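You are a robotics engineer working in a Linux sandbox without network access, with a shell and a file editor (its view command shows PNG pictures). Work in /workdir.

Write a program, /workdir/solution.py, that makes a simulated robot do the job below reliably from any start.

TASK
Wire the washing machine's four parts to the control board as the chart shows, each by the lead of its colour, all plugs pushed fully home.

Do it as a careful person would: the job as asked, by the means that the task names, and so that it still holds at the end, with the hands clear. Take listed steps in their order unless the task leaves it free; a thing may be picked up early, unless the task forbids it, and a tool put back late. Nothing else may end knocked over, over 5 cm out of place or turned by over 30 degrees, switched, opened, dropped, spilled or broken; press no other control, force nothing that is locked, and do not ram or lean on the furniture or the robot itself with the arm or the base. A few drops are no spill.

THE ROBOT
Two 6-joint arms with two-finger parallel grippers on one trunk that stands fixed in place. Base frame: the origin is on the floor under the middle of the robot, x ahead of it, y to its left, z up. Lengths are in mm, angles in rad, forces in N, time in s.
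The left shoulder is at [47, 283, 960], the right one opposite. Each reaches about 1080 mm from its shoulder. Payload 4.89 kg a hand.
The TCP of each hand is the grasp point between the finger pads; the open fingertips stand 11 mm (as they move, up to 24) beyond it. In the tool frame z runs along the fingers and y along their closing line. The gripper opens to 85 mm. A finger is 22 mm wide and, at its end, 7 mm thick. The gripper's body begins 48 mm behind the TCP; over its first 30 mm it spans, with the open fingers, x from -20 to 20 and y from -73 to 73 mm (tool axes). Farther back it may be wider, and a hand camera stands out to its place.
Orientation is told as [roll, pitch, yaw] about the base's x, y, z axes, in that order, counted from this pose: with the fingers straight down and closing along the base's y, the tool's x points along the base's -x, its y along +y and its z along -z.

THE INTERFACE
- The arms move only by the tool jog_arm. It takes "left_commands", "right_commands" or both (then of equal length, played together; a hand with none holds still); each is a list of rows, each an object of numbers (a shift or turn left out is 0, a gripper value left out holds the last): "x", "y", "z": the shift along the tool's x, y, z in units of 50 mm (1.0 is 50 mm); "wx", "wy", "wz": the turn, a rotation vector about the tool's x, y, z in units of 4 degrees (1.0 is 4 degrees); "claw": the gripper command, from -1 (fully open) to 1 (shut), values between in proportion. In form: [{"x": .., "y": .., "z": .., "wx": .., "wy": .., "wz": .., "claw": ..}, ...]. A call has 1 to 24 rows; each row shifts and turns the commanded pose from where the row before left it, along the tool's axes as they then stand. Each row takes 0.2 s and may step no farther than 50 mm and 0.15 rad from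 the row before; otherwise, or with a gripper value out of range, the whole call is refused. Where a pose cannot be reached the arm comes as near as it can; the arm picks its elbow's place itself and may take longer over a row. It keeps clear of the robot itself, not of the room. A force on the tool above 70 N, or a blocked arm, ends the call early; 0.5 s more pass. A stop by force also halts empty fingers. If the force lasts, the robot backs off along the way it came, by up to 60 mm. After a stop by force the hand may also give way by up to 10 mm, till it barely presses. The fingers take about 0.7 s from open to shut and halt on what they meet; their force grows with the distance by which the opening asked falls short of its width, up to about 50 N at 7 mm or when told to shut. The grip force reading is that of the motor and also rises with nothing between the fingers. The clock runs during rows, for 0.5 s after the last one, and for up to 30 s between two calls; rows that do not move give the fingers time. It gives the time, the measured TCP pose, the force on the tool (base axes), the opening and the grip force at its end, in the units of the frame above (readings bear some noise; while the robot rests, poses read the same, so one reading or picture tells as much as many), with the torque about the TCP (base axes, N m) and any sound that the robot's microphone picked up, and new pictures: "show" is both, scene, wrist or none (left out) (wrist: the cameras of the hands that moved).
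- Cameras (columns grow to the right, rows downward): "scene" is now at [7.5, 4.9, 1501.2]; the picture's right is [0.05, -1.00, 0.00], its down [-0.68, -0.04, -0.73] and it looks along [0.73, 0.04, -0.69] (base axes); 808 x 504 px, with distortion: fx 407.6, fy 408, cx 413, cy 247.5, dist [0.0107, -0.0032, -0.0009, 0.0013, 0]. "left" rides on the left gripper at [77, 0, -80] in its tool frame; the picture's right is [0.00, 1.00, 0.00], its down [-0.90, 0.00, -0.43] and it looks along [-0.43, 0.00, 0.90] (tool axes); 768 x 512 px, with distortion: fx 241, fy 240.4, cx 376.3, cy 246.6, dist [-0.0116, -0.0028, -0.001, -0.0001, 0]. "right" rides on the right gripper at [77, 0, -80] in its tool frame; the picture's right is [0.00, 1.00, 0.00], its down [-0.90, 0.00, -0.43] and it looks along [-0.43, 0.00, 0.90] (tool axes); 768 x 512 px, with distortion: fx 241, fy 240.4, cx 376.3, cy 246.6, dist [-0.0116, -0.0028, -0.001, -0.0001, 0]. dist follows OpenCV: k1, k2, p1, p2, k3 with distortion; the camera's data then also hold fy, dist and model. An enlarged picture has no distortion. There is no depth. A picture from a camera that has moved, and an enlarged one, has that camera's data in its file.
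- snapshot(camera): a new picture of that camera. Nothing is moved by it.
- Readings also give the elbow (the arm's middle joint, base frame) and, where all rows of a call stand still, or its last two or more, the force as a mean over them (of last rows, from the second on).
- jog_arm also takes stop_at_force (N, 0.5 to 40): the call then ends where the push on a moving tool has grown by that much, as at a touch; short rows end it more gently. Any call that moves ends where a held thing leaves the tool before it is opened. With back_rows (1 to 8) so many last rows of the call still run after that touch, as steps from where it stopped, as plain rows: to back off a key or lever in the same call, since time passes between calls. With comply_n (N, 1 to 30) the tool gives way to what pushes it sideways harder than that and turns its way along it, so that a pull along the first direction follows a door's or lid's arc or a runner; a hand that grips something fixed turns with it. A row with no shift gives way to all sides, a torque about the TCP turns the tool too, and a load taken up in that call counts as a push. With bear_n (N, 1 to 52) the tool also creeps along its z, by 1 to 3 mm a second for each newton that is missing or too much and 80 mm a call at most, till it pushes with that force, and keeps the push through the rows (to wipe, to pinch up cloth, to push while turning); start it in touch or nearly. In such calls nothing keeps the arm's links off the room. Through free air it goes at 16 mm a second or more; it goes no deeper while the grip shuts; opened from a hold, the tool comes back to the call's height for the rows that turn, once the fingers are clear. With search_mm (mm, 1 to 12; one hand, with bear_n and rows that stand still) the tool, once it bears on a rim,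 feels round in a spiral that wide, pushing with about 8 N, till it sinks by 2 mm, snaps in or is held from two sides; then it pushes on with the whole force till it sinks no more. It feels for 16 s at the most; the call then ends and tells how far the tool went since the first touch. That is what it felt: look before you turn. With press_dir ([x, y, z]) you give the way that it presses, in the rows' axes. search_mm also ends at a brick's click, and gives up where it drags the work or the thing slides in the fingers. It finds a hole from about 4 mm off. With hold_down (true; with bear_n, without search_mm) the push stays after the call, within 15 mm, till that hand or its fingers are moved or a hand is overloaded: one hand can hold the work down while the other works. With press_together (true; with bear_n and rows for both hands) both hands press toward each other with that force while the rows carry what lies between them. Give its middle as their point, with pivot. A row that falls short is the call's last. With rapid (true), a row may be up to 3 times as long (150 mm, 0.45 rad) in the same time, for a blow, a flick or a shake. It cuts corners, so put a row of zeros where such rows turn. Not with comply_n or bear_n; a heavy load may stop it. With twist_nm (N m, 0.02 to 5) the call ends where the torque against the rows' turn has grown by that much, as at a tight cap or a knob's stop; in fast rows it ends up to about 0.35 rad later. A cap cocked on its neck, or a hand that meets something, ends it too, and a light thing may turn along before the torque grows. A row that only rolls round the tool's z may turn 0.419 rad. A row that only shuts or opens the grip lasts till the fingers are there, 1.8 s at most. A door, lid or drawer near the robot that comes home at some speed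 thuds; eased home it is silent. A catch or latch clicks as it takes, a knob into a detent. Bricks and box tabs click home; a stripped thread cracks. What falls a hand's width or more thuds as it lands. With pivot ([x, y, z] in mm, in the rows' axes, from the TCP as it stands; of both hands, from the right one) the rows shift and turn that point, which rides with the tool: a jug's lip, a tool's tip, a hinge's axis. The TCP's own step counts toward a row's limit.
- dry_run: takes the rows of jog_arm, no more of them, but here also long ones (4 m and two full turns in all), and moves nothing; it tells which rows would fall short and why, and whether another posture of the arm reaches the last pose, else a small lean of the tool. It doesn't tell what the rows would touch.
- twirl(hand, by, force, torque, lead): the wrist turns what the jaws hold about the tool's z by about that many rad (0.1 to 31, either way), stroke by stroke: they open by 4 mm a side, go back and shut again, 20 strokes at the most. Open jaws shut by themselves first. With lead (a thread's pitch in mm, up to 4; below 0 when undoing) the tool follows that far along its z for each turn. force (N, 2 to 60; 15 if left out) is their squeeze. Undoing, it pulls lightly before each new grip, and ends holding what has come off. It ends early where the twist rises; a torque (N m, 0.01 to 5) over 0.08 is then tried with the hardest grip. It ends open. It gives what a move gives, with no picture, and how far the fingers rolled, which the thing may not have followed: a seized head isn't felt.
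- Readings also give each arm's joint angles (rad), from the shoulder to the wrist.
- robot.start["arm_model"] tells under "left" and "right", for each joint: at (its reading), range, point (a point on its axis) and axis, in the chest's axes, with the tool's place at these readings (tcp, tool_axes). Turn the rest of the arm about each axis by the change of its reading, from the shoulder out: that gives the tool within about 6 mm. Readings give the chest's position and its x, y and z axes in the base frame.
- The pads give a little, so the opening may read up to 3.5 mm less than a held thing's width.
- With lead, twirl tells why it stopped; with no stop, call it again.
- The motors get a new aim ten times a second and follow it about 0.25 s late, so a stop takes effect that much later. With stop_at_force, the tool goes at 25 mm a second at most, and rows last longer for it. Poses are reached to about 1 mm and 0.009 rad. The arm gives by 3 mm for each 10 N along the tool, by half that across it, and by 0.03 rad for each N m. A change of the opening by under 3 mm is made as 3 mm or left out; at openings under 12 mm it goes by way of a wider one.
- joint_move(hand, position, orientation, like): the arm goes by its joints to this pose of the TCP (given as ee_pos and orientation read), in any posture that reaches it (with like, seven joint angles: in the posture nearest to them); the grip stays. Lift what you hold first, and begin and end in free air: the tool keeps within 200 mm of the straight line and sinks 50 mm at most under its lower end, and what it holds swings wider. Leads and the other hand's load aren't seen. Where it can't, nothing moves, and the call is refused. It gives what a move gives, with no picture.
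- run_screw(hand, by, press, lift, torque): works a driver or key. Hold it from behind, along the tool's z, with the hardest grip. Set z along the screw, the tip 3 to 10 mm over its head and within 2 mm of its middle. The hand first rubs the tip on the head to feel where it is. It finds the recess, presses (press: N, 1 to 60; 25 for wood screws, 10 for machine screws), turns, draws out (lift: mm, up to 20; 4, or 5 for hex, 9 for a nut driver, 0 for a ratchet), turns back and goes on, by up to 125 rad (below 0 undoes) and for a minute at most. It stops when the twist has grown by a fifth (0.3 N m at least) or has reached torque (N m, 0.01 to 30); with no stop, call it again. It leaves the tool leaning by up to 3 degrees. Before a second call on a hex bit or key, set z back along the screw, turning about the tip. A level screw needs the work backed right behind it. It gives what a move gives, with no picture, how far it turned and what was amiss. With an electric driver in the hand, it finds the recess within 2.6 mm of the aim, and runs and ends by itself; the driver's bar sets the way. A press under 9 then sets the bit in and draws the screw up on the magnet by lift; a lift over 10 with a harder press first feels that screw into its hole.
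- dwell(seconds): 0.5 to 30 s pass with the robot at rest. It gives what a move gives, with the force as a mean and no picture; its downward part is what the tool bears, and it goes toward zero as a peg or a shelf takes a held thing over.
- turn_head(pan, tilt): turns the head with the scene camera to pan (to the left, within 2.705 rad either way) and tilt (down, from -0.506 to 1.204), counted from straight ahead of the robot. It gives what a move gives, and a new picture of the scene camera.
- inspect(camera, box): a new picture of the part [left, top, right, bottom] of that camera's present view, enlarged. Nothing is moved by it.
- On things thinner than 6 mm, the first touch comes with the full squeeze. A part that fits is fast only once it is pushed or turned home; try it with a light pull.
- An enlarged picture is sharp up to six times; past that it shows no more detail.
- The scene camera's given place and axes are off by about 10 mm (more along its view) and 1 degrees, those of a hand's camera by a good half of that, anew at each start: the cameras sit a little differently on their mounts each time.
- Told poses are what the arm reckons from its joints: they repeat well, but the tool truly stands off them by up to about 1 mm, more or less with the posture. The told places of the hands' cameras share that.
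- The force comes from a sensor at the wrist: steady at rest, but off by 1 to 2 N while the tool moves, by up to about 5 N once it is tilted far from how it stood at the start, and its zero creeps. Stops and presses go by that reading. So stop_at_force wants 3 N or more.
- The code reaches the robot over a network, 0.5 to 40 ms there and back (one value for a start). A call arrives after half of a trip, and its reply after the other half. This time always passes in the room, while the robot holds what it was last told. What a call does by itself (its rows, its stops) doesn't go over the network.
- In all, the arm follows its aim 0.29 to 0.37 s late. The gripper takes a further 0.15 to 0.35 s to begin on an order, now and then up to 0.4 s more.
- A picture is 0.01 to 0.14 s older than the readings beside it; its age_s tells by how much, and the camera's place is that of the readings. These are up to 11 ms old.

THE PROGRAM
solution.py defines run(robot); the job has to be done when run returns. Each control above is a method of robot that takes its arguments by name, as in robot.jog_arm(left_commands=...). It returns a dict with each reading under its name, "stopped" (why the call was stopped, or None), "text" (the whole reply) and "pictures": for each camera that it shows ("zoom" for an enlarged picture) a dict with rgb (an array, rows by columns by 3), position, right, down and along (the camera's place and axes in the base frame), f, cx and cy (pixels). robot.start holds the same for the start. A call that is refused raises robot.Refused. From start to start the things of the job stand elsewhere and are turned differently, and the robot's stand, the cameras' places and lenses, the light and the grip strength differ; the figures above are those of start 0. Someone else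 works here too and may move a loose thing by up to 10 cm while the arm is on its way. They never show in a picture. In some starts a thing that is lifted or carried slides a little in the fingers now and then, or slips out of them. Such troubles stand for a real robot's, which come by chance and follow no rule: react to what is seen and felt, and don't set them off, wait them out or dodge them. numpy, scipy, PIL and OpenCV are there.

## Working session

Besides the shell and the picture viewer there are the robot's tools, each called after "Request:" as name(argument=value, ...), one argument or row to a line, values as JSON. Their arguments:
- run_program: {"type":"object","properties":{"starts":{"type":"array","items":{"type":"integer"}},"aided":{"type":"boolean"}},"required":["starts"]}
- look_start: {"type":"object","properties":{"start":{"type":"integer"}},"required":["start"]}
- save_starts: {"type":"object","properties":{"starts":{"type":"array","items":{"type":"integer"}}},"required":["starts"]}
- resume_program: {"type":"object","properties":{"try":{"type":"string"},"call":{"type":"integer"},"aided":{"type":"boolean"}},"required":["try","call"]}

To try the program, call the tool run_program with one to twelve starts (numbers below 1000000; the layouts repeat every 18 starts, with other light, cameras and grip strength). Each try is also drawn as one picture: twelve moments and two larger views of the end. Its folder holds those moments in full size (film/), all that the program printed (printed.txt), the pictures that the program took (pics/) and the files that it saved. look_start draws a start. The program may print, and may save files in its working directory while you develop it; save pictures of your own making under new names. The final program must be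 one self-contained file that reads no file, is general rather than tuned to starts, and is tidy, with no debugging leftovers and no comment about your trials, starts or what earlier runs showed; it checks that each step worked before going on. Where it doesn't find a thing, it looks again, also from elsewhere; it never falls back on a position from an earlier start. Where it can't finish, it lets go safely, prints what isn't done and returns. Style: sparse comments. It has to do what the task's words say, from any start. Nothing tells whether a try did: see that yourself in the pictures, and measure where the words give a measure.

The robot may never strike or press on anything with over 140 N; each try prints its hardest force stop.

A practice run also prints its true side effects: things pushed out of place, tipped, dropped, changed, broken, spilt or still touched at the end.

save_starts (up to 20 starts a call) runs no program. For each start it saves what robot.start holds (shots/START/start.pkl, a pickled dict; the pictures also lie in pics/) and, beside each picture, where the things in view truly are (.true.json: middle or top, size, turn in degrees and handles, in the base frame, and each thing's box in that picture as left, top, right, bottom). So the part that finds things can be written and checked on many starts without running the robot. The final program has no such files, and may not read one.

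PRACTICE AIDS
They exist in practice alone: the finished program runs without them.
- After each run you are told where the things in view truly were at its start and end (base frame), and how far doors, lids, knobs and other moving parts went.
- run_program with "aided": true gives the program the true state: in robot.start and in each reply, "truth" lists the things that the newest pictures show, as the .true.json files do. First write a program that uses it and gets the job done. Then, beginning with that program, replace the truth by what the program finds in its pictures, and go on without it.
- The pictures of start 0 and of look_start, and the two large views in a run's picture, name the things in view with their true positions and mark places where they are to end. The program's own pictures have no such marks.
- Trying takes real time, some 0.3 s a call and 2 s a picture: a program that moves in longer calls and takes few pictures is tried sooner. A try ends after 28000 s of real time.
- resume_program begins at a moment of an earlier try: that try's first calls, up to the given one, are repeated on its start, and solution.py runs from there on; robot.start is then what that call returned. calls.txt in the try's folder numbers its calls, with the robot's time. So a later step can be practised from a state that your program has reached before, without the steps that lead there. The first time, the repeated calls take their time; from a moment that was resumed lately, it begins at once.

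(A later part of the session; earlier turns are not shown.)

```bash
cd /workdir && cat src/c_arm.py src/d_cell.py
```

```text
class Linkage:
    """Inverse kinematics of one arm, in the posture that it starts in."""

    def __init__(self, start, name):
        model, joints = start["arm_model"][name], [0, 1, 3, 4, 5, 6]
        chest = Pose(start["chest position"], np.array(start["chest axes"]).T)
        self.rest, self.limits = np.array(model["at"])[joints], np.array(model["range"])[joints]
        points = chest.at(np.array(model["point"])[joints])
        axes = [unit(chest.R @ model["axis"][j]) for j in joints]
        tool = chest @ Pose(model["tcp"], np.array(model["tool_axes"]).T)
        wrist = tool.p + tool.R[:, 2] * ((points[4] - tool.p) @ tool.R[:, 2])
        self.base, self.hand_length = points[0], np.linalg.norm(tool.p - wrist)
        self.offset, self.knuckle = (wrist - self.base) @ axes[1], (wrist - points[3]) @ axes[4]
        self.upper, self.fore = (np.linalg.norm(np.cross(points[k + 1] - points[k], axes[1])) for k in (1, 2))
        self.branch = np.sign(axes[4] @ np.cross(axes[1], tool.R[:, 2]))
        self.signs = np.sign([axes[0] @ Z, 1, axes[2] @ axes[1], axes[3] @ axes[1], 1, axes[5] @ tool.R[:, 2]])
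        self.rest_angles = self._angles(tool)[0]

    def _angles(self, pose):
        x, _, z = pose.R.T
        wrist = pose.p - z * self.hand_length
        out = wrist - self.base
        swing = bearing(out) - math.asin(np.clip(self.offset / math.hypot(out[0], out[1]), -1, 1))
        ahead, pivot = level(swing), level(swing + math.pi / 2)
        bend_axis = self.branch * unit(np.cross(pivot, z))
        knuckle = wrist - bend_axis * self.knuckle
        forward, up = (knuckle - self.base) @ ahead, knuckle[2] - self.base[2]
        length = math.hypot(forward, up)
        elbow = math.acos(np.clip((length ** 2 - self.upper ** 2 - self.fore ** 2) / (2 * self.upper * self.fore), -1, 1))
        shoulder = math.atan2(forward, up) - math.atan2(self.fore * math.sin(elbow), self.upper + self.fore * math.cos(elbow))
        angles = [swing, shoulder, elbow, angle_about(pivot, Z, bend_axis) - shoulder - elbow,
                  angle_about(bend_axis, pivot, z), angle_about(z, bend_axis, x)]
        return np.array(angles), self.upper + self.fore - length, np.array([wrist, knuckle, knuckle - pivot * self.offset])

    def solve(self, pose):
        """Joint angles, spare reach (below 0 where the pose can't be had) and the wrist's three housings."""
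        angles, spare, housings = self._angles(pose)
        middle = self.limits.mean(1)
        joints = middle + wrap(self.rest + self.signs * (angles - self.rest_angles) - middle)
        if (abs(joints - middle) > np.ptp(self.limits, axis=1) / 2 - 0.04).any() or abs(math.sin(joints[4])) < 0.3:
            spare = -1.0
        return joints, spare, housings


def hand_spheres(opening):
    """The hand as spheres (x, y, z, radius) in the tool's axes."""
    spheres = [(0, 0, -100, 42), (0, 0, -135, 42), (83, 0, -90, 19), (55, 0, -105, 10), (0, 0, -62, 20)]
    spheres += [(-48, y, z, 10) for y in (-10, 10) for z in (-88, -118)]
    for side in (-1, 1):
        gap = opening / 2
        spheres += [(x, side * (gap + 3.5), z, 3.5) for x in (-7.5, 7.5) for z in (FINGER_TIP - 3.5, 13, 6, -1, -8)]
        spheres += [(x, side * (gap + 9), z, 4) for x in (-4, 4) for z in (6, -2)]
        spheres += [(0, side * (gap + 12), -18, 13), (0, side * (gap + 21), -38, 17), (0, side * (gap / 4 + 43.5), -62, 20)]
    return np.array(spheres, float)


def spin_between(a, b):
    return wrap(heading_of(b) - heading_of(a))


def between(a, b, spin, step, angle):
    """Poses from a to b, turning by `spin` about the vertical on the way."""
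    rest = rotvec_of(turned(-Z * spin) @ b.R @ a.R.T)
    count = max(1, math.ceil(max(np.linalg.norm(b.p - a.p) / step, math.hypot(spin, np.linalg.norm(rest)) / angle)))
    return [Pose(a.p + (b.p - a.p) * t, turned(Z * spin * t) @ turned(rest * t) @ a.R) for t in np.arange(1, count + 1) / count]


def line(a, b, step):
    return between(a, b, spin_between(a.R, b.R), step, 0.09)


class Arm:
    """Moves one arm and keeps track of its commanded pose."""

    def __init__(self, robot, name):
        self.robot, self.name, self.reply = robot, name, robot.start
        self.side = 1 if name == "left" else -1
        self.linkage = Linkage(robot.start, name)
        self.aim, self.heard_snap = self.pose, False

    @property
    def pose(self):
        R = Rotation.from_euler("xyz", self.reply[f"{self.name}_orientation"]).as_matrix()
        return Pose(self.reply[f"{self.name}_ee_pos"], R @ tool_axes(math.pi, 0))

    @property
    def opening(self):
        return self.reply[f"{self.name}_opening"]

    @property
    def holds_plug(self):
        return 2 * BODY[2] - 2 < self.opening < 2 * BODY[1] + 2

    def send(self, rows, **options):
        self.reply = self.robot.jog_arm(**{f"{self.name}_commands": rows}, **options)
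        self.heard_snap |= any(line.startswith("heard") and ("snap" in line or "click" in line)
                               for line in self.reply["text"].splitlines())
        if self.reply["stopped"]:
            self.aim = self.pose
        return not self.reply["stopped"]

    def follow(self, poses, **options):
        """Goes through the poses, one to a row; False if the arm was stopped."""
        for first in range(0, len(poses), 24):
            rows = []
            for pose in poses[first:first + 24]:
                step = self.aim.inverse() @ pose
                values = np.r_[step.p / 50, rotvec_of(step.R) / (4 * DEG)]
                rows.append(dict(zip(("x", "y", "z", "wx", "wy", "wz"), map(float, values))))
                self.aim = pose
            if not self.send(rows, **options):
                return False
        return True

    def travel(self, poses, **options):
        """Follows poses through free air and comes to rest; further steps count from where the tool then is."""
        went = self.follow(poses + poses[-1:] * 2, **options)
        self.aim = self.pose
        return went

    def press_down(self, force, rows=5, **options):
        self.send([{}] * rows, bear_n=force, press_dir=[float(v) for v in self.aim.R.T @ -Z], **options)
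        self.aim = self.pose

    def open_to(self, opening):
        self.send([{"claw": float(1 - opening / 42.5)}])

    def shut(self):
        self.open_to(0)
        return self.opening


class Cell:
    """The robot's cameras, and what they have shown of the panel and the chart."""

    def __init__(self, robot):
        self.robot = robot
        self.arms = [Arm(robot, "left"), Arm(robot, "right")]
        self.lenses = {name: View(picture) for name, picture in robot.start["pictures"].items()}
        self.brackets = {arm.name: arm.pose.inverse() @ self.lenses[arm.name].told for arm in self.arms}
        self.mounts = {name: np.zeros(6) for name in self.lenses}
        self.balances = {name: np.ones(3) for name in self.lenses}
        self.panel = self.holes = None
        self.table_edge = -900.0
        self.plugged = {}

    @property
    def table(self):
        return self.panel.p[2] - SOCKET_OVER_TABLE

    @property
    def cruise(self):
        """A height at which the hand passes over everything; plugged leads arch up high."""
        return (BENCH_HEIGHT if self.panel is None else self.table) + (225 if self.plugged else 160)

    def socket(self, index):
        return Pose(self.holes[index], self.panel.R)

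    def snapshot(self, camera):
        return View(self.robot.snapshot(camera=camera)["pictures"][camera], self.mounts[camera], self.balances[camera])

    def zoom(self, camera, points, margin):
        """An enlarged picture that holds the points with `margin` mm around them."""
        lens = self.lenses[camera]
        for arm in self.arms:
            if arm.name == camera:
                lens.told = arm.pose @ self.brackets[camera]
        around = np.reshape(points, (-1, 1, 3)) + margin * np.vstack([np.eye(3), -np.eye(3)])
        pixels = lens.remount(self.mounts[camera]).project(around.reshape(-1, 3))
        low, high = pixels.min(0), pixels.max(0)
        size = lens.size * np.clip(((high - low) / lens.size).max(), 1 / 6, 0.95)
        corner = np.clip((low + high - size) / 2, 0, lens.size - size)
        reply = self.robot.inspect(camera=camera, box=[int(v) for v in (*corner, *(corner + size))])
        return View(reply["pictures"]["zoom"], self.mounts[camera], self.balances[camera])

    def obstacles(self):
        """Boxes (u0, u1, v0, v1, top) in the panel's axes: table, panel, board, parts, chart, sockets, plugs."""
        boxes = [(self.table_edge, 900, -1500, 1500, -SOCKET_OVER_TABLE),
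                 (PANEL_FRONT, 122, -PANEL_END, PANEL_END, -SOCKET_OVER_PANEL),
                 (-23, 105, -96, 96, -22), (65, 105, -96, 96, 2), (135, 900, -1500, 1500, 330)]
        for k, v in enumerate(SOCKET_ROW):
            boxes.append((-12, 12, v - 15, v + 15, 0))
            if k in PART_SOCKETS:
                boxes.append((14, 115, v - 38, v + 38, 2))
            if k in self.plugged:
                boxes += [(-9, 9, v - 7.5, v + 7.5, 25), (-4, 4, v - 4, v + 4, 36)]
        return np.array(boxes, float)

    def clearance(self, centres, radii):
        if self.panel is None:
            return (centres[:, 2] - radii).min() - BENCH_HEIGHT - 2 * SOCKET_OVER_TABLE
        u, v, z = self.panel.local(centres).T[..., None]
        u0, u1, v0, v1, top = self.obstacles().T
        gaps = np.stack([np.maximum(u0 - u, u - u1), np.maximum(v0 - v, v - v1), z - top])
        return (np.linalg.norm(np.maximum(gaps, 0), axis=0).min(1) - radii).min()

    def spare_reach(self, arm, pose, spheres, margin):
        """The arm's spare reach at a pose; below 0 where it can't get there or comes too near to something."""
        _, spare, housings = arm.linkage.solve(pose)
        if spare < 0 or self.clearance(np.vstack([pose.at(spheres[:, :3]), housings]), np.r_[spheres[:, 3], 62, 62, 62]) < margin:
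            return -1.0
        return spare

    def passable(self, arm, poses, spheres, margin):
        joints = np.array([arm.linkage.solve(pose)[0] for pose in poses])
        return abs(np.diff(joints, axis=0)).max() < 1 and all(self.spare_reach(arm, p, spheres, margin) > 2 for p in poses[1:])

    def leg(self, arm, a, b, margin):
        """A straight stretch that the empty hand can follow, turning either way round, or None."""
        short = spin_between(a.R, b.R)
        for spin in (short, short - math.copysign(2 * math.pi, short)):
            poses = between(a, b, spin, 36.0, 0.13)
            if self.passable(arm, [a] + poses, hand_spheres(arm.opening), margin):
                return poses
        return None

    def route(self, arm, goal):
        """Poses that lead the empty hand up, across and down to the goal, or None."""
        def stations(pose):
            for pull, upright in itertools.product((0, 60, 140), (False, True)):
                place = np.r_[pose.p[:2] + pull * unit(arm.linkage.base[:2] - pose.p[:2]), max(self.cruise, pose.p[2])]
                yield Pose(place, tool_axes(heading_of(pose.R), 0) if upright else pose.R)

        ups = enumerate(self.leg(arm, arm.aim, station, -3) for station in stations(arm.aim))
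        downs = enumerate((station, self.leg(arm, station, goal, 0)) for station in stations(goal))
        for (_, up), (_, (station, down)) in sorted(itertools.product(ups, downs), key=lambda pair: pair[0][0] + pair[1][0]):
            across = up and down and self.leg(arm, up[-1], station, 8)
            if across:
                return up + across + down
        return None

    def fly(self, arm, goal, beyond=None):
        poses = self.route(arm, goal)
        if poses is None or not arm.travel(poses + (line(goal, beyond, 15.0) if beyond else [])):
            raise Trouble(f"the {arm.name} hand can't get to {np.round(goal.p)}")

    def park(self, arm):
        place = Pose([500, arm.side * 520, BENCH_HEIGHT + 250], tool_axes(math.pi, 0))
        if np.linalg.norm(arm.aim.p - place.p) > 10:
            self.fly(arm, place)

    def use(self, arm):
        """Gets the other arm out of the way."""
        self.park(self.arms[arm.side > 0])

    def within_reach(self, arm, pose):
        """The pose, drawn toward the shoulder as far as need be."""
        for _ in range(40):
            if arm.linkage.solve(pose)[1] > 20:
                break
            pose = pose.shifted(np.r_[10 * unit(arm.linkage.base[:2] - pose.p[:2]), 0])
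        return pose

    def even_out_colours(self, camera, view):
        """Takes the colour cast from the grey table in front of the panel."""
        spots = self.panel.at(grid(np.arange(-150, -60, 3.0), span(300, 3.0)) - Z * SOCKET_OVER_TABLE)
        grey = np.median(view.sample(spots)[view.sees(spots)], axis=0) / view.balance
        self.balances[camera] = grey.mean() / grey

    def find_panel(self):
        bench = Pose([850, 0, BENCH_HEIGHT + SOCKET_OVER_TABLE], np.eye(3))
        for pan, tilt in ((None, None), (0.0, 0.75), (0.3, 0.75), (-0.3, 0.75)):
            if pan is not None:
                self.lenses["scene"] = View(self.robot.turn_head(pan=pan, tilt=tilt)["pictures"]["scene"])
            view = self.zoom("scene", [bench.at([u, v, 0]) for u in (-150, 150) for v in (-450, 450)], 30)
            row = find_socket_row(view, bench, 250, 620, 18 * DEG, 0.09, 1.2)
            if row is not None:
                self.panel = Pose(along_sight(view, row.p, Z, bench.p), row.R)
                return
        raise Trouble("the panel isn't in sight")

    def adjust(self, sightings):
        """Fits the holes' places and the hand cameras' mounts to all sightings of the holes."""
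        names = [arm.name for arm in self.arms]

        def errors(x):
            holes, mounts = x[12:].reshape(-1, 3), dict(zip(names, x[:12].reshape(2, 6)))
            misses = [ray_miss(view.remount(mounts[name]), pixel, holes[k]) for name, view, k, pixel in sightings]
            offsets = holes - holes.mean(0)
            row = (offsets - np.outer(SOCKET_ROW - SOCKET_ROW.mean(), level(bearing(SOCKET_ROW @ offsets)))).ravel()
            return np.concatenate(misses + [mount_prior(m) for m in mounts.values()] + [row])

        x = least_squares(errors, np.concatenate([self.mounts[n] for n in names] + [self.holes.ravel()]), loss="soft_l1").x
        self.mounts.update(zip(names, x[:12].reshape(2, 6)))
        self.holes = x[12:].reshape(-1, 3)
        along = level(bearing(SOCKET_ROW @ (self.holes - self.holes.mean(0))))
        self.panel = Pose(self.holes.mean(0) - along * SOCKET_ROW.mean(), np.column_stack([np.cross(along, Z), along, Z]))

    def survey(self):
        """Looks at the holes from all round with both hands; returns the pictures of the labels."""
        sightings, labels = [], {}
        for arm in self.arms:
            s, seen = arm.side, 0
            for u, v, up, heading, tilt in ((-30, 110, 150, 180, 0), (0, 60, 110, 90, -30), (-20, 200, 110, 90, 25),
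                                            (-30, 190, 100, 180, -25), (-10, 130, 110, 270, 0), (-30, 130, 105, 180, 5)):
                axes = self.panel.R @ tool_axes(s * heading * DEG, tilt * DEG)
                self.fly(arm, self.within_reach(arm, Pose(self.panel.at([u, s * v, up]), axes)))
                view = self.snapshot(arm.name)
                if self.holes is None:
                    found = find_socket_row(view, self.panel, 90, 380, 5 * DEG, 0.24, 0.8)
                    found = found and (find_socket_row(view, found, 30, 330, 2 * DEG, 0.06, 0.8) or found)
                    if found is None:
                        continue
                    self.panel, self.holes = found, found.at(np.outer(SOCKET_ROW, Y))
                pixels = {k: find_hole(view, self.socket(k), 14) for k in range(len(SOCKET_ROW))}
                new = [(arm.name, view, k, pixel) for k, pixel in pixels.items() if pixel is not None]
                if not seen and new:
                    self.even_out_colours(arm.name, view)
                sightings += new
                seen += len(new)
                if len(sightings) >= 4:
                    self.adjust(sightings)
            if seen < 10:
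                raise Trouble(f"the {arm.name} camera doesn't show the sockets")
            for pair in ((0, 1), (2, 3)) if s > 0 else ((4, 5), (6, 7)):
                spots = {k: self.socket(k).shifted(self.panel.R @ [-33, 0, -SOCKET_OVER_PANEL]) for k in pair}
                view = self.zoom(arm.name, [spot.p for spot in spots.values()], 30)
                for k, spot in spots.items():
                    labels[k] = view.sample(spot.at(-grid(span(10, 1 / 3), span(22, 1 / 3)))).max(-1)
            self.park(arm)
        return labels

    def align_scene_camera(self):
        view = self.zoom("scene", self.holes, 60)
        self.even_out_colours("scene", view)
        row = find_socket_row(view, self.panel, 70, 360, 4 * DEG, 0.09, 1.2)
        if row is None:
            raise Trouble("the head camera doesn't show the sockets")
        pixels = view.project(row.at(np.outer(SOCKET_ROW, Y)))
        for _ in range(2):
            def errors(mount):
                misses = [ray_miss(view.remount(mount), p, hole) for p, hole in zip(pixels, self.holes)]
                return np.concatenate(misses + [mount_prior(mount)])

            self.mounts["scene"] = least_squares(errors, self.mounts["scene"], loss="soft_l1").x
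            view.remount(self.mounts["scene"])
            exact = [find_hole(view, self.socket(k), 6) for k in range(len(SOCKET_ROW))]
            pixels = [p if e is None else e for p, e in zip(pixels, exact)]

    def find_table_edge(self):
        """Notes how far the table reaches toward the robot, from where its top gives way to its darker side."""
        us = np.arange(-400, -100, 1.0)
        places = self.panel.at(grid(us, span(300, 3.0)) - Z * SOCKET_OVER_TABLE)
        shades = np.median(self.zoom("scene", places[::299, ::200], 10).sample(places).mean(-1), axis=1)
        steps = abs(np.gradient(cv2.GaussianBlur(shades[:, None], (0, 0), 2)[:, 0]))
        self.table_edge = us[np.nonzero(steps > 0.6 * steps.max())[0][-1]] - 2

    def read_wiring(self, labels):
        """For each colour, its socket on the board and its part's socket."""
        for middle, half in ((0, 300), (120, 250), (-120, 250), (0, 480)):
            corners = [self.panel.at([u, middle + v, z]) for u, z in ((150, -30), (330, 240)) for v in (-half, half)]
            rows = read_chart(self.zoom("scene", corners, 0))
            if len(rows) < len(COLOURS):
                continue
            columns = []
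            for side, sockets in enumerate((BOARD_SOCKETS, PART_SOCKETS)):
                likeness = np.array([[text_likeness(rows[c][side], labels[k]) for k in sockets] for c in COLOURS])
                order = linear_sum_assignment(-likeness)
                if likeness[order].mean() > 0.6:
                    columns.append([sockets[k] for k in order[1]])
            if len(columns) == 2:
                return dict(zip(COLOURS, zip(*columns)))
        raise Trouble("the chart can't be read")
```

```bash
cd /workdir && cat src/e_plan.py
```

```text
def stances(plug):
    """The plug's axes, turned so that the fingers close along y and come from z, each with its width."""
    nose = plug.R[:, 0]
    if abs(nose[2]) > 0.75:
        return [(plug @ rolled(roll), 2 * BODY[1 + roll // 90 % 2]) for roll in (0, 180, 90, 270)]
    wide_side_up = abs(plug.R[2, 2]) > abs(plug.R[2, 1])
    return [(Pose(plug.p, plug_axes(bearing(nose), math.asin(nose[2]), 0)), 2 * BODY[1 if wide_side_up else 2])]


def rolled(degrees):
    return Pose(np.zeros(3), plug_axes(0, 0, degrees * DEG))


class Grasp:
    """A way to take a plug, with the hand leaning over its cable; `grip` is the plug in the tool's axes."""

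    def __init__(self, arm, stance, width, lean, rise, flipped=False):
        way = -1 if flipped else 1
        R = tool_axes(math.pi * flipped, way * lean * DEG)
        # The fingertip's rear corner dips beside the body; its front corner leaves room for a cable under it.
        corner = np.array([BODY[0] - 6 - 2 * FINGER_HALF_WIDTH * math.cos(lean * DEG), 0, rise + width / 2 - BODY[1] - BODY[2]])
        tool = Pose(corner + R @ [way * FINGER_HALF_WIDTH, 0, -FINGER_TIP], R)
        self.arm, self.width, self.opening = arm, width, width + 12
        self.kind = (arm.name, lean, flipped)
        self.pose, self.grip = stance @ tool, tool.inverse() @ rolled(0 if width > BODY[1] + BODY[2] else 90)
        self.away = Z if abs(stance.R[2, 0]) < 0.5 else -self.pose.R[:, 2]


def holding_spheres(grip):
    width = 2 * (BODY @ abs(grip.R[1]))
    return np.vstack([hand_spheres(width), np.r_[grip.p, 7], np.r_[grip.at(X * 20), 4]])


def seat_pose(socket, way):
    """A plug that is home in the socket, one way round or the other."""
    wide = socket.R[:, 0] * way
    return Pose(socket.p + Z * BODY[0], np.column_stack([-Z, wide, np.cross(-Z, wide)]))


def reach_cost(spare):
    return max(0.0, 1 - spare / 50) ** 2


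def lane_points(start, lane, end, count):
    """Evenly spaced places (u, v) that lead over to a lane, along it and from there to the end."""
    corners = np.array([start[:2], (lane, 0.7 * start[1] + 0.3 * end[1]), (lane, end[1]), end[:2]])
    lengths = np.r_[0, np.cumsum(np.linalg.norm(np.diff(corners, axis=0), axis=1) + 1e-6)]
    count = max(count, math.ceil(lengths[-1] / 18))
    return np.column_stack([np.interp(np.arange(1, count + 1) / count * lengths[-1], lengths, c) for c in corners.T])


def within(points, centre, radius):
    offsets = points - centre
    return centre + offsets * np.minimum(1, radius / (np.linalg.norm(offsets, axis=-1, keepdims=True) + 1e-6))


def trail(points, tail, last_reach):
    """The track of a lead's far plug as the near one passes the points, and by how much the lead is shoved."""
    track, shove = [tail], 0.0
    for point, reach in zip(points, np.linspace(LEAD_LENGTH, last_reach, len(points))):
        shove = max(shove, reach - np.linalg.norm(track[-1] - point))
        track.append(within(track[-1], point, reach))
    return np.array(track), shove


# `goal` is a socket's index or a pose on the table, `way` the tool's poses from the grasp to just short of it.
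Move = collections.namedtuple("Move", "cost grasp goal way")


class Planner(Cell):
    """Chooses grasps and ways. The leads are springy, so they are pulled, never shoved or twisted if it can be helped."""

    def __init__(self, robot):
        super().__init__(robot)
        self.wiring, self.clutter = {}, {}
        self.setbacks = collections.Counter()
        self.prospects = {}

    def anchor(self, colour):
        """The socket that holds one end of the lead, or None."""
        return next((k for k in self.wiring[colour] if k in self.plugged), None)

    def free_sockets(self, colour):
        return [k for k in self.wiring[colour] if k not in self.plugged]

    def outward(self, socket):
        """The way along the row from the lead's other socket to this one; the hand leans that way."""
        partner = next(sum(pair) - socket for pair in self.wiring.values() if socket in pair)
        return np.sign(SOCKET_ROW[socket] - SOCKET_ROW[partner])

    def leans_inward(self, pose, socket):
        return pose.R[:, 2] @ self.panel.R[:, 1] * self.outward(socket) > 0

    def hindrance(self, colour):
        """How much the lead, once wired, is in the way of the knuckles and the camera at the other free sockets."""
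        own, total = SOCKET_ROW[list(self.wiring[colour])], 0
        for k in set(range(len(SOCKET_ROW))) - set(self.plugged) - set(self.wiring[colour]):
            knuckle, camera = SOCKET_ROW[k] + self.outward(k) * np.array([60, 140])
            total += (own.min() < knuckle < own.max()) + 2 * (abs(own - camera).min() < 25)
        return total

    def place(self, pose):
        return self.panel.local(pose.p)[:2]

    def lying(self, place, yaw):
        return self.panel @ Pose([*place, BODY[2] - SOCKET_OVER_TABLE], plug_axes(yaw, 0, 0))

    def sprung(self, anchor, angle):
        """How the free plug comes to lie when its lead points that way from the socket."""
        place = (Y * SOCKET_ROW[anchor] + level(angle) * LEAD_SPAN)[:2]
        return self.lying(place, angle + math.copysign(12 * DEG, angle))

    def crowding(self, colour, plug):
        """0 where no other lead is near the fingers' places beside the plug, 1 where one lies there."""
        spots = self.panel.local(plug.at([[x, 0, 0] for x in (-12, 0)]))[:, :2]
        return float(np.clip((34 - self.clutter[colour].query(spots)[0].min()) / 12, 0, 1))

    def place_cost(self, colour, plug):
        u, v = self.place(plug)
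        on_panel = np.clip(min(u - PANEL_FRONT + 45, PANEL_END + 45 - abs(v)) / 12, 0, 3)
        return self.crowding(colour, plug) + on_panel + max(0, self.table_edge + 65 - u) / 12

    def trail_cost(self, colour, track, shove):
        brushed = np.linalg.norm(np.diff(track, axis=0), axis=1) @ (self.clutter[colour].query(track[1:])[0] < 12)
        return min(brushed / 150, 0.8) + max(0, shove - 35) / 20

    def grasps(self, colour, plug, leans, flips=(False,)):
        """Grasps that an arm can make, each with its cost; the first lean is the best."""
        found, rise = [], 5.5 if self.crowding(colour, plug) > 0.3 else 2.5
        for (stance, width), arm, lean, flipped in itertools.product(stances(plug), self.arms, leans, flips):
            for higher in (0, 3):
                grasp = Grasp(arm, stance, width, lean, rise + higher, flipped)
                spare = min(self.spare_reach(arm, grasp.pose.shifted(grasp.away * up), hand_spheres(grasp.opening), 0.5)
                            for up in (0, 70))
                if spare > 8:
                    found.append((reach_cost(spare) + abs(lean - leans[0]) / 30 + higher / 6 + self.setbacks[colour, grasp.kind], grasp))
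                if spare > 8 or arm.linkage.solve(grasp.pose)[1] < 8:
                    break
        return found

    def at_gate(self, home):
        return home.shifted(self.panel.R[:, 0] * GATE + Z * (CARRY_HEIGHT - SOCKET_OVER_TABLE - BODY[0]))

    def homes(self, colour, arm, grip, target):
        """The tool's poses, with their costs, for a plug held like this that is home in the target socket."""
        twisted = 0.8 + self.hindrance(colour)
        for way in (1, -1):
            pose = seat_pose(self.socket(target), way) @ grip.inverse()
            spare = min(self.spare_reach(arm, p, hand_spheres(30), 0.3) for p in (pose, pose.shifted(-35 * pose.R[:, 2])))
            if spare > 4:
                yield reach_cost(spare) + twisted * self.leans_inward(pose, target), pose

    def insertions(self, colour, plug, target):
        """Cost, grasp and home pose for each way to put the plug straight into the target socket."""
        grasps = self.grasps(colour, plug, (58, 64, 52, 46, 40, 34))
        grasps += [(cost + 2.5, grasp) for cost, grasp in self.grasps(colour, plug, (36, 42, 30), (True,))]
        return sorted(((cost + extra + (spin_between(grasp.pose.R, home.R) / 2) ** 2, grasp, home) for cost, grasp in grasps
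                       for extra, home in self.homes(colour, grasp.arm, grasp.grip, target)), key=lambda option: option[0])

    def prospect(self, colour, anchor, angle):
        """The cost of the lead's second plug if the lead comes to point that way from its first socket."""
        total = 3.0 * (angle * self.outward(anchor) > 0)
        for step in (math.floor(angle / (5 * DEG)), math.ceil(angle / (5 * DEG))):
            if (anchor, step) not in self.prospects:
                options = self.insertions(colour, self.sprung(anchor, step * 5 * DEG), sum(self.wiring[colour]) - anchor)
                self.prospects[anchor, step] = min([option[0] for option in options] + [8.0])
            total += self.prospects[anchor, step] / 2
        return total + self.place_cost(colour, self.sprung(anchor, angle))

    def best_lane(self, colour, plug, tail, target):
        """Cost and lane for pulling a lead to the target socket, by where that leaves its other plug."""
        if tail is None:
            return 0.0, GATE
        found, socket = [], np.array([0, SOCKET_ROW[target]])
        for lane in np.arange(GATE, self.table_edge + 35, -24):
            track, shove = trail(lane_points(self.place(plug), lane, socket, 16), self.place(tail), LEAD_SPAN)
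            cost = self.trail_cost(colour, track, shove)
            found.append((cost + (self.prospect(colour, target, bearing(track[-1] - socket)) if cost < 5 else 8), lane))
        return min(found)

    def wirings(self, colour, plug, tail, limit):
        """Cost, grasp, target, home pose and lane for each way to plug this end in that costs less than the limit."""
        found = []
        for target in self.free_sockets(colour):
            cost, lane = self.best_lane(colour, plug, tail, target)
            if cost < limit:
                found += [(cost + extra + 4 * (tail is not None and self.leans_inward(home, target)), grasp, target, home, lane)
                          for extra, grasp, home in self.insertions(colour, plug, target)]
        return sorted((option for option in found if option[0] < limit), key=lambda option: option[0])

    def carry_way(self, colour, arm, start, grip, lane, goal):
        """Tool poses that take a held plug up, along the lane and over the goal, or None."""
        u, _, z = self.panel.local((start @ grip).p)
        forward = min(GATE - u, 0) if u < PANEL_FRONT else 0
        lifted = start.shifted(self.panel.R @ [forward, 0, max(CARRY_HEIGHT - SOCKET_OVER_TABLE - z, 0)])
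        turns = len(line(Pose(goal.p, start.R), goal, 1.0))
        points = lane_points(self.place(lifted @ grip), lane, self.place(goal @ grip), turns)
        if self.anchor(colour) is not None:
            points = within(points, np.array([0, SOCKET_ROW[self.anchor(colour)]]), LEAD_SPAN + 2)
        heights = np.linspace((lifted @ grip).p[2], self.table + CARRY_HEIGHT, len(points)) - self.panel.p[2]
        axes = [pose.R for pose in line(Pose(np.zeros(3), start.R), Pose(X * (len(points) - 1e-6), goal.R), 1.0)]
        poses = line(start, lifted, 12.0) + [Pose(self.panel.at([*point, z]) - R @ grip.p, R) for point, z, R in zip(points, heights, axes)]
        return poses if self.passable(arm, [start] + poses, holding_spheres(grip), 1) else None

    def resting_places(self, colour, plug, tail):
        """Cost and pose of the places on the table from which the lead's wiring can go on, the best first."""
        anchor, found = self.anchor(colour), []
        if anchor is not None:
            side = np.sign(SOCKET_ROW[self.free_sockets(colour)[0]] - SOCKET_ROW[anchor])
            for angle in side * np.arange(107.5, 140, 5) * DEG:
                cost = self.prospect(colour, anchor, angle) + self.setbacks[colour, round(angle, 2)]
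                found.append((cost, self.lying(self.place(self.sprung(anchor, angle)), angle)))
            return sorted(found, key=lambda option: option[0])
        start, end, states = self.place(plug), self.place(tail), []
        for place in itertools.product(np.arange(-100, self.table_edge + 55, -30), span(480, 40.0)):
            track, shove = trail(lane_points(start, place[0], place, 4), end, LEAD_LENGTH)
            yaw = bearing(place - track[-1])
            rest = self.lying(place, yaw)
            trailed = tail if np.linalg.norm(track[-1] - end) < 30 else self.lying(track[-1], yaw + math.pi)
            cost = self.trail_cost(colour, track, shove) + self.place_cost(colour, rest) + np.linalg.norm(place - start) / 800
            states.append((cost + 2 - 2 * rest.R[:, 0] @ unit(plug.p - tail.p), rest, trailed))
        limit = 16.0
        for cost, rest, trailed in sorted(states, key=lambda state: state[0]):
            options = [option for ends in ((rest, trailed), (trailed, rest)) if cost < limit
                       for option in self.wirings(colour, *ends, limit - cost)[:1]]
            if options:
                found.append((cost + min(option[0] for option in options), rest))
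                limit = min(limit, found[-1][0] + 0.3)
        return sorted(found, key=lambda option: option[0])

    def set_down(self, colour, arm, start, grip, rest):
        """The tool's pose that lays the held plug at `rest`, and the way there; or None."""
        for roll in (0, 180, 90, 270):
            pose = (rest @ rolled(roll) @ grip.inverse()).shifted(Z * (2.5 if roll % 180 else 1.0))
            if pose.R[2, 2] < -0.3 and abs(pose.R[2, 1]) < 0.2 and self.spare_reach(arm, pose, hand_spheres(32), -1) > 8:
                way = self.carry_way(colour, arm, start, grip, self.place(rest)[0], pose)
                if way:
                    return pose, way
        return None

    def direct_move(self, colour, plug, tail):
        for cost, grasp, target, home, lane in self.wirings(colour, plug, tail, 14.0):
            way = self.carry_way(colour, grasp.arm, grasp.pose, grasp.grip, lane, self.at_gate(home))
            if way:
                return Move(cost + self.crowding(colour, plug), grasp, target, way)
        return Move(math.inf, None, None, None)

    def shifting_move(self, colour, plug, tail):
        grasps = self.grasps(colour, plug, (15, 0, 35, 55), (False, True))
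        places = self.resting_places(colour, plug, tail) if grasps else []
        base = 1.3 + self.crowding(colour, plug) + 0.6 * self.setbacks[colour, "shifted"]
        for (cost, grasp), (extra, rest) in sorted(itertools.product(grasps, places), key=lambda pair: pair[0][0] + pair[1][0]):
            landing = self.set_down(colour, grasp.arm, grasp.pose, grasp.grip, rest)
            if landing:
                return Move(base + cost + extra, grasp, *landing)
        return Move(math.inf, None, None, None)

    def seating_move(self, colour, plug, socket):
        """A grasp high up on a plug that stands in its socket."""
        options = self.grasps(colour, plug.shifted(Z * 3), (58, 66, 50, 42))
        cost, grasp = min(options, key=lambda option: option[0], default=(math.inf, None))
        return Move(cost, grasp, socket, [])

    def best_move(self, colour, plug, tail):
        direct = self.direct_move(colour, plug, tail)
        return direct if direct.cost < 1.8 else min(direct, self.shifting_move(colour, plug, tail), key=lambda move: move.cost)
```

```bash
cd /workdir && cat src/f_look.py src/g_job.py
```

```text
class Spotter(Planner):
    """Finds the plugs: on the table, in the fingers and in their sockets."""

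    def __init__(self, robot):
        super().__init__(robot)
        self.fixtures = {}

    def rough_pose(self, view, point, colour):
        """A plug's likely pose from one far picture: in its socket, over the table's edge, on the panel or on the table."""
        for k in self.wiring[colour]:
            seat = seat_pose(self.socket(k), 1).shifted(Z * 3)
            if np.linalg.norm(along_sight(view, point, Z, seat.p) - seat.p) < 16:
                return None if k in self.plugged else seat
        u, v, _ = self.panel.local(point)
        if u < self.table_edge - 15:
            slope = self.panel @ Pose([self.table_edge, 0, BODY[2] - SOCKET_OVER_TABLE], plug_axes(math.pi, -0.9, 0))
            return Pose(along_sight(view, point, slope.R[:, 2], slope.p), slope.R)
        if u > PANEL_FRONT + 10 and abs(v) < PANEL_END + 5:
            point = along_sight(view, point, Z, self.panel.p + Z * (BODY[2] - SOCKET_OVER_PANEL))
        guesses = [Pose(point, plug_axes(yaw * DEG, 0, 0)) for yaw in range(0, 360, 20)]
        plug = fit_plug([Silhouette(view, point, colour, 40.0, 0.4)], guesses, [30, 30, 1, 0.01, 0.01, 1])[0][0]
        behind = grid(np.arange(-45, -24, 1.0), span(14, 1.0))
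        return max((plug, Pose(plug.p, turned(Z * math.pi) @ plug.R)), key=lambda pose: colour_mask(view.sample(pose.at(behind)), colour).sum())

    def from_above(self, arm, shift):
        self.fly(arm, self.within_reach(arm, self.panel @ Pose([shift - 100, arm.side * 220, 300], tool_axes(math.pi, 10 * DEG))))
        view = self.snapshot(arm.name)
        self.park(arm)
        return view

    def look_over_table(self, shift=None):
        """Rough poses of the loose plugs by colour, from the head or, with a shift, from the hands; notes where the leads lie."""
        for arm in self.arms:
            self.park(arm)
        halves = [self.zoom("scene", [self.panel.at([u, arm.side * v, -40]) for u in (-300, 100) for v in (-20, 620)], 20)
                  if shift is None else self.from_above(arm, shift) for arm in self.arms[::-1]]
        flat = grid(np.arange(-400, 170, 1.0), span(680, 1.0)) + Z * (BODY[2] - SOCKET_OVER_TABLE)
        places, left = self.panel.at(flat), flat[..., 1] > 0
        image = np.where(left[..., None], halves[1].sample(places), halves[0].sample(places))
        over_panel = (flat[..., 0] > PANEL_FRONT + 3) & (abs(flat[..., 1]) < PANEL_END + 25)
        plugs, leads = {}, {}
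        for colour in COLOURS:
            mask = cv2.morphologyEx(colour_mask(image, colour), cv2.MORPH_CLOSE, disc(1))
            if shift is None:
                mask &= 1 - self.fixtures.setdefault(colour, cv2.dilate(mask & over_panel, disc(3)) & (abs(flat[..., 1]) < PANEL_END))
            leads[colour] = flat[::2, ::2][(mask & ~over_panel)[::2, ::2] > 0][:, :2]
            count, _, stats, middles = cv2.connectedComponentsWithStats(cv2.erode(mask, disc(5), borderValue=0))
            found = [np.rint(middles[k]).astype(int) for k in np.argsort(-stats[:, cv2.CC_STAT_AREA])
                     if k > 0 and 15 < stats[k, cv2.CC_STAT_AREA] < 900]
            poses = [self.rough_pose(halves[int(left[i, j])], places[i, j], colour) for j, i in found[:4]]
            plugs[colour] = [pose for pose in poses if pose is not None]
        for colour in COLOURS:
            self.clutter[colour] = cKDTree(np.vstack([leads[c] for c in COLOURS if c != colour] + [[1e4, 1e4]]))
        return plugs

    def viewpoints(self, arm, point):
        """Poses from which the hand's camera looks at the point from several sides."""
        for u, v, tilt in ((-45, 130, 0), (-45, -130, 0), (-140, 0, -20), (40, 0, 15), (-120, 110, -15), (-120, -110, -15)):
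            axes = self.panel.R @ tool_axes(math.pi, tilt * DEG)
            eye = np.r_[(point + self.panel.R @ [u, arm.side * v, 0])[:2], 0]
            place = np.r_[(eye - axes @ self.brackets[arm.name].p)[:2], self.cruise]
            yield self.within_reach(arm, Pose(place, axes))

    def look_closely(self, near, colour):
        """The plug's pose from several pictures by the nearer hand, or None."""
        arm = max(self.arms, key=lambda a: a.side * near[1])
        views, taken = [], [self.holes[k] + Z * BODY[0] for k in self.plugged]
        self.use(arm)
        for pose in self.viewpoints(arm, near):
            if self.route(arm, pose) is not None:
                self.fly(arm, pose)
                views.append(self.zoom(arm.name, near, 55))
                if len(views) > 2:
                    plug, share = locate_plug(views[-3:], near, colour, self.table, taken)
                    if plug is None or share > 0.8 - 0.1 * len(views):
                        return plug
        return None

    def look_again(self, arm, plug):
        """The plug's pose as the hand's camera sees it just before the grasp, or None if it is gone."""
        guesses = [plug.shifted([dx, dy, 0]) for dx in span(6, 1.2) for dy in span(6, 1.2)]
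        plug, share = fit_plug([Edges(self.zoom(arm.name, plug.p, 38), plug.p)], guesses, [5, 5, 0.1, 0.005, 0.005, 0.1])[0]
        return plug if share > 0.4 else None

    def measure_grip(self, arm, grip):
        """The held plug's pose in the tool's axes, or None; it may have slid since `grip` was measured."""
        held = arm.pose @ grip
        view, closing = self.zoom(arm.name, held.p, 30), arm.pose.R[:, 1]
        across = unit(np.cross(closing, held.p - view.pose.p))
        pinched = (EDGE_PARTS == "body") & (abs(np.cross(FACE_A, FACE_B) @ grip.R[1]) < 0.5)
        plug, share = fit_plug([Edges(view, held.p)], [held.shifted(across * slide) for slide in span(10, 1)],
                               [10, 1, 0.05, 0.005, 0.005, 0.005], np.column_stack([across, closing, np.cross(across, closing)]),
                               1.0 - pinched)[0]
        return arm.pose.inverse() @ plug if share > 0.3 else None

    def gap_under(self, view, target):
        """How far a plug stands proud of the socket, or None if none is made out there."""
        seat = seat_pose(self.socket(target), 1)
        plug, share = fit_plug([Edges(view, seat.p)], [seat.shifted(Z * gap) for gap in range(12)],
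                               [0.5, 0.5, 10, 0.01, 0.01, 0.02], trust=1.0 * (EDGE_PARTS != "nose"))[0]
        return plug.p[2] - seat.p[2] if share > 0.3 else None

    def is_home(self, target, colour):
        """Looks from the front whether a plug of that colour sits right down on the socket."""
        middle = self.holes[target] + Z * BODY[0]
        arm = max(self.arms, key=lambda a: a.side * middle[1])
        self.use(arm)
        for aside in (0, 45, -45):
            pose = Pose(middle + self.panel.R @ [-85, aside, 35], self.panel.R @ tool_axes(math.pi, -35 * DEG))
            if self.route(arm, pose) is not None:
                self.fly(arm, pose)
                view = self.zoom(arm.name, middle, 30)
                face = view.sample(middle + (grid(span(7, 1), span(5, 1))[..., ::-1] - X * BODY[1]) @ self.panel.R.T)
                gap = self.gap_under(view, target)
                if gap is not None and colour_mask(face, colour).mean() > 0.4:
                    return gap < 1.6
        return False


class Wirer(Spotter):
    """Picks the plugs up, carries them to their sockets and pushes them home."""

    def __init__(self, robot):
        super().__init__(robot)
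        self.misses = []

    def pick(self, grasp, plug, colour):
        """Closes the fingers on the plug; returns its pose in the tool's axes."""
        arm = grasp.arm
        self.use(arm)
        arm.open_to(grasp.opening)
        self.fly(arm, grasp.pose.shifted(grasp.away * 70), grasp.pose.shifted(grasp.away * 32))
        seen = self.look_again(arm, plug)
        if seen is None:
            raise Trouble(f"the {colour} plug isn't where it was")
        pose = seen @ plug.inverse() @ grasp.pose
        arm.follow(line(arm.aim, pose.shifted(grasp.away * 20), 8.0))
        arm.follow(line(arm.aim, pose, 3.0), stop_at_force=7)
        if np.linalg.norm(arm.pose.p - pose.p) > 4 or abs(arm.shut() - grasp.width) > 1.4:
            width = arm.opening
            self.let_go(arm, grasp.opening, grasp.away * 45)
            raise Trouble(f"no clean grip on the {colour} plug (opening {width:.0f} mm)")
        arm.heard_snap = False
        grip = arm.pose.inverse() @ pose @ grasp.grip
        return Pose(grip.p * [1, 0, 1], grasp.grip.R)

    def let_go(self, arm, opening, away):
        arm.open_to(opening)
        arm.travel(line(arm.aim, arm.aim.shifted(away), 10.0))

    def carry(self, arm, poses):
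        went = arm.travel(poses)
        if not arm.holds_plug:
            raise Trouble("the plug has slipped out of the fingers")
        if not went:
            raise Trouble(f"the {arm.name} arm was stopped: {arm.reply['stopped']}")

    def lay_down(self, arm, pose, way):
        self.carry(arm, way + line(way[-1], pose.shifted(Z * 16), 12.0))
        arm.follow(line(arm.aim, pose, 3.0), stop_at_force=6)
        self.let_go(arm, arm.opening + 12, Z * 50)

    def put_back(self, arm, grip, colour, tail):
        """Lays a plug that couldn't go in on the table in front of the panel."""
        held = arm.aim @ grip
        fallback = [(0, self.lying((-120, self.place(held)[1]), yaw * DEG)) for yaw in range(0, 360, 30)]
        for _, rest in self.resting_places(colour, held, tail) + fallback:
            landing = self.set_down(colour, arm, arm.aim, grip, rest)
            if landing:
                return self.lay_down(arm, *landing)
        self.let_go(arm, arm.opening + 12, Z * 50)

    def enter(self, arm, grip, socket):
        """Comes in low from the front and lowers the nose into the hole, feeling for it if need be."""
        def nose():
            return socket.local((arm.pose @ grip).at(NOSE_TIP * X))

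        home = max((seat_pose(socket, way) @ grip.inverse() for way in (1, -1)), key=lambda pose: np.trace(pose.R.T @ arm.aim.R))
        gate, over = self.at_gate(home), home.shifted(Z * (NOSE_LENGTH + 4))
        arm.follow(line(arm.aim, over.shifted(socket.R[:, 0] * (GATE + 20)), 8.0))
        if arm.follow(line(arm.aim, over, 5.0), stop_at_force=12):
            arm.follow(line(arm.aim, home.shifted(Z * (NOSE_LENGTH - 11)), 1.5), stop_at_force=12)
            if nose()[2] > -2.6 and arm.holds_plug:
                arm.press_down(20, 3, search_mm=5)
            if nose()[2] < -2.6 and np.linalg.norm(nose()[:2]) < 7 and arm.holds_plug:
                return True
        up = arm.aim.shifted(Z * max(gate.p[2] - arm.aim.p[2], 0))
        self.carry(arm, line(arm.aim, up, 5.0) + line(up, gate, 10.0))
        return False

    def withdraw(self, arm):
        """Takes the empty hand out to the front: on the way up, a knuckle would hook the leads that arch over it."""
        for rise, force in ((0, 8), (-12, 8), (24, 8), (20, 14), (20, 20)):
            u, _, z = self.panel.local(arm.aim.p)
            if u < GATE - 10 or arm.aim.p[2] > self.cruise - 10:
                return
            step = arm.aim.shifted(Z * rise)
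            poses = line(arm.aim, step, 5.0) + line(step, step.shifted(self.panel.R[:, 0] * (GATE - 25 - u)), 5.0)
            if self.passable(arm, [arm.aim] + poses, hand_spheres(arm.opening), -3):
                arm.travel(poses, stop_at_force=force)

    def leave_plug(self, arm):
        arm.open_to(arm.opening + 9)
        start, outward = arm.aim, 15 * unit(-arm.aim.R[:, 2] * [1, 1, 0])
        corners = [start] + [start.shifted(outward + self.panel.R @ [u, 0, z]) for u, z in ((-2, 14), (-30, 14), (-55, -6), (GATE - 25, -6))]
        arm.travel([pose for a, b in zip(corners, corners[1:]) for pose in line(a, b, 5.0)], stop_at_force=8)
        self.withdraw(arm)

    def push_home(self, arm, target, colour):
        """Pushes straight down, harder each time, till the plug snaps; then lets go and draws back to the front."""
        for force in (30, 42, 52):
            arm.press_down(force)
            if arm.heard_snap or arm.reply["stopped"]:
                break
        arm.press_down(2, 3)
        self.plugged[target] = colour
        self.prospects.clear()
        self.leave_plug(arm)
        if not arm.heard_snap and not self.is_home(target, colour):
            del self.plugged[target]
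            raise Trouble(f"the {colour} plug hasn't gone home")

    def plug_in(self, move, grip, colour, tail):
        arm = move.grasp.arm
        self.carry(arm, move.way)
        for _ in range(2):
            measured = self.measure_grip(arm, grip)
            if measured is not None and self.enter(arm, measured, self.socket(move.goal)):
                return self.push_home(arm, move.goal, colour)
        self.put_back(arm, grip, colour, tail)
        raise Trouble(f"the {colour} plug hasn't found its socket")

    def standing_in(self, plug, colour):
        """The socket of its own that the plug stands in without being home, or None."""
        return next((k for k in self.free_sockets(colour) if plug.R[2, 0] < -0.85
                     and np.linalg.norm(plug.at(NOSE_TIP * X) - self.holes[k] + Z * 7) < 9), None)

    def ends(self, colour, spots):
        """Each loose plug of the lead with its other loose plug, or with None."""
        if self.anchor(colour) is not None:
            return [(spot, None) for spot in spots]
        return [(spot, next((s for s in spots if s is not spot), spot @ Pose(-X * LEAD_LENGTH, turned(Z * math.pi))))
                for spot in spots]

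    def urgency(self, colour, spot, tail):
        """The lower, the sooner this end is gone for."""
        doubt = 5 * sum(np.linalg.norm(spot.p - place) < 25 for place in self.misses) + self.setbacks[colour] / 2
        if self.standing_in(spot, colour) is not None:
            return doubt
        return doubt + min(self.best_move(colour, spot, tail).cost, 20) + self.hindrance(colour)

    def next_end(self):
        """The loose end to go for; a lead that is begun is finished before the next."""
        left = [colour for colour in COLOURS if self.free_sockets(colour)]
        begun = [colour for colour in left if self.anchor(colour) is not None and self.setbacks[colour] < 5]
        for shift in (None, 0, 110, -80):
            spots = self.look_over_table(shift)
            ends = [(colour, *pair) for colour in begun or left for pair in self.ends(colour, spots[colour])
                    if sum(np.linalg.norm(pair[0].p - place) < 25 for place in self.misses) < 2]
            if ends:
                return ends[0] if len(ends) == 1 else min(ends, key=lambda end: self.urgency(*end))
        self.setbacks.update(3 * begun)
        raise Trouble("no loose plug is in sight")

    def attempt(self, colour, spot, tail):
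        """One go at a loose plug: into its socket if it can, else to a better place."""
        plug = self.look_closely(spot.p, colour)
        if plug is None:
            self.misses.append(spot.p)
            raise Trouble(f"the {colour} plug can't be made out")
        socket = self.standing_in(plug, colour)
        move = self.best_move(colour, plug, tail) if socket is None else self.seating_move(colour, plug, socket)
        if move.grasp is None:
            self.misses.append(spot.p)
            raise Trouble(f"the {colour} plug can't be reached")
        self.setbacks[colour, move.grasp.kind] += 0.6
        grip = self.pick(move.grasp, plug, colour)
        if socket is not None:
            self.push_home(move.grasp.arm, socket, colour)
        elif isinstance(move.goal, Pose):
            self.setbacks[colour, "shifted"] += 1
            self.lay_down(move.grasp.arm, move.goal, move.way)
        else:
            self.plug_in(move, grip, colour, tail)
        self.setbacks[colour, move.grasp.kind] -= 0.6

    def prepare(self):
        for arm in self.arms:
            self.park(arm)
        self.find_panel()
        labels = self.survey()
        self.align_scene_camera()
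        self.find_table_edge()
        self.wiring = self.read_wiring(labels)

    def advance(self):
        """Takes the next step; tells whether the job is done."""
        if not self.wiring:
            self.prepare()
        elif len(self.plugged) < len(SOCKET_ROW):
            end = self.next_end()
            self.setbacks[end[0]] += 1
            self.attempt(*end)
            self.setbacks[end[0]] -= 1
        else:
            self.plugged = {k: colour for k, colour in sorted(self.plugged.items()) if self.is_home(k, colour)}
            self.prospects.clear()
            return len(self.plugged) == len(SOCKET_ROW)
        return False

    def stand_clear(self):
        for arm in self.arms:
            try:
                if arm.opening < 22:
                    arm.open_to(30)
                if self.wiring:
                    self.withdraw(arm)
                self.park(arm)
            except (Trouble, self.robot.Refused) as trouble:
                print(trouble)

    def wire(self):
        for _ in range(30):
            try:
                if self.advance():
                    break
            except (Trouble, self.robot.Refused) as trouble:
                print(trouble)
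                self.stand_clear()
        self.stand_clear()
        undone = [colour for colour in COLOURS if not self.wiring or self.free_sockets(colour)]
        print(f"not wired: {', '.join(undone)}" if undone else "all four leads are wired")


def run(robot):
    Wirer(robot).wire()
```

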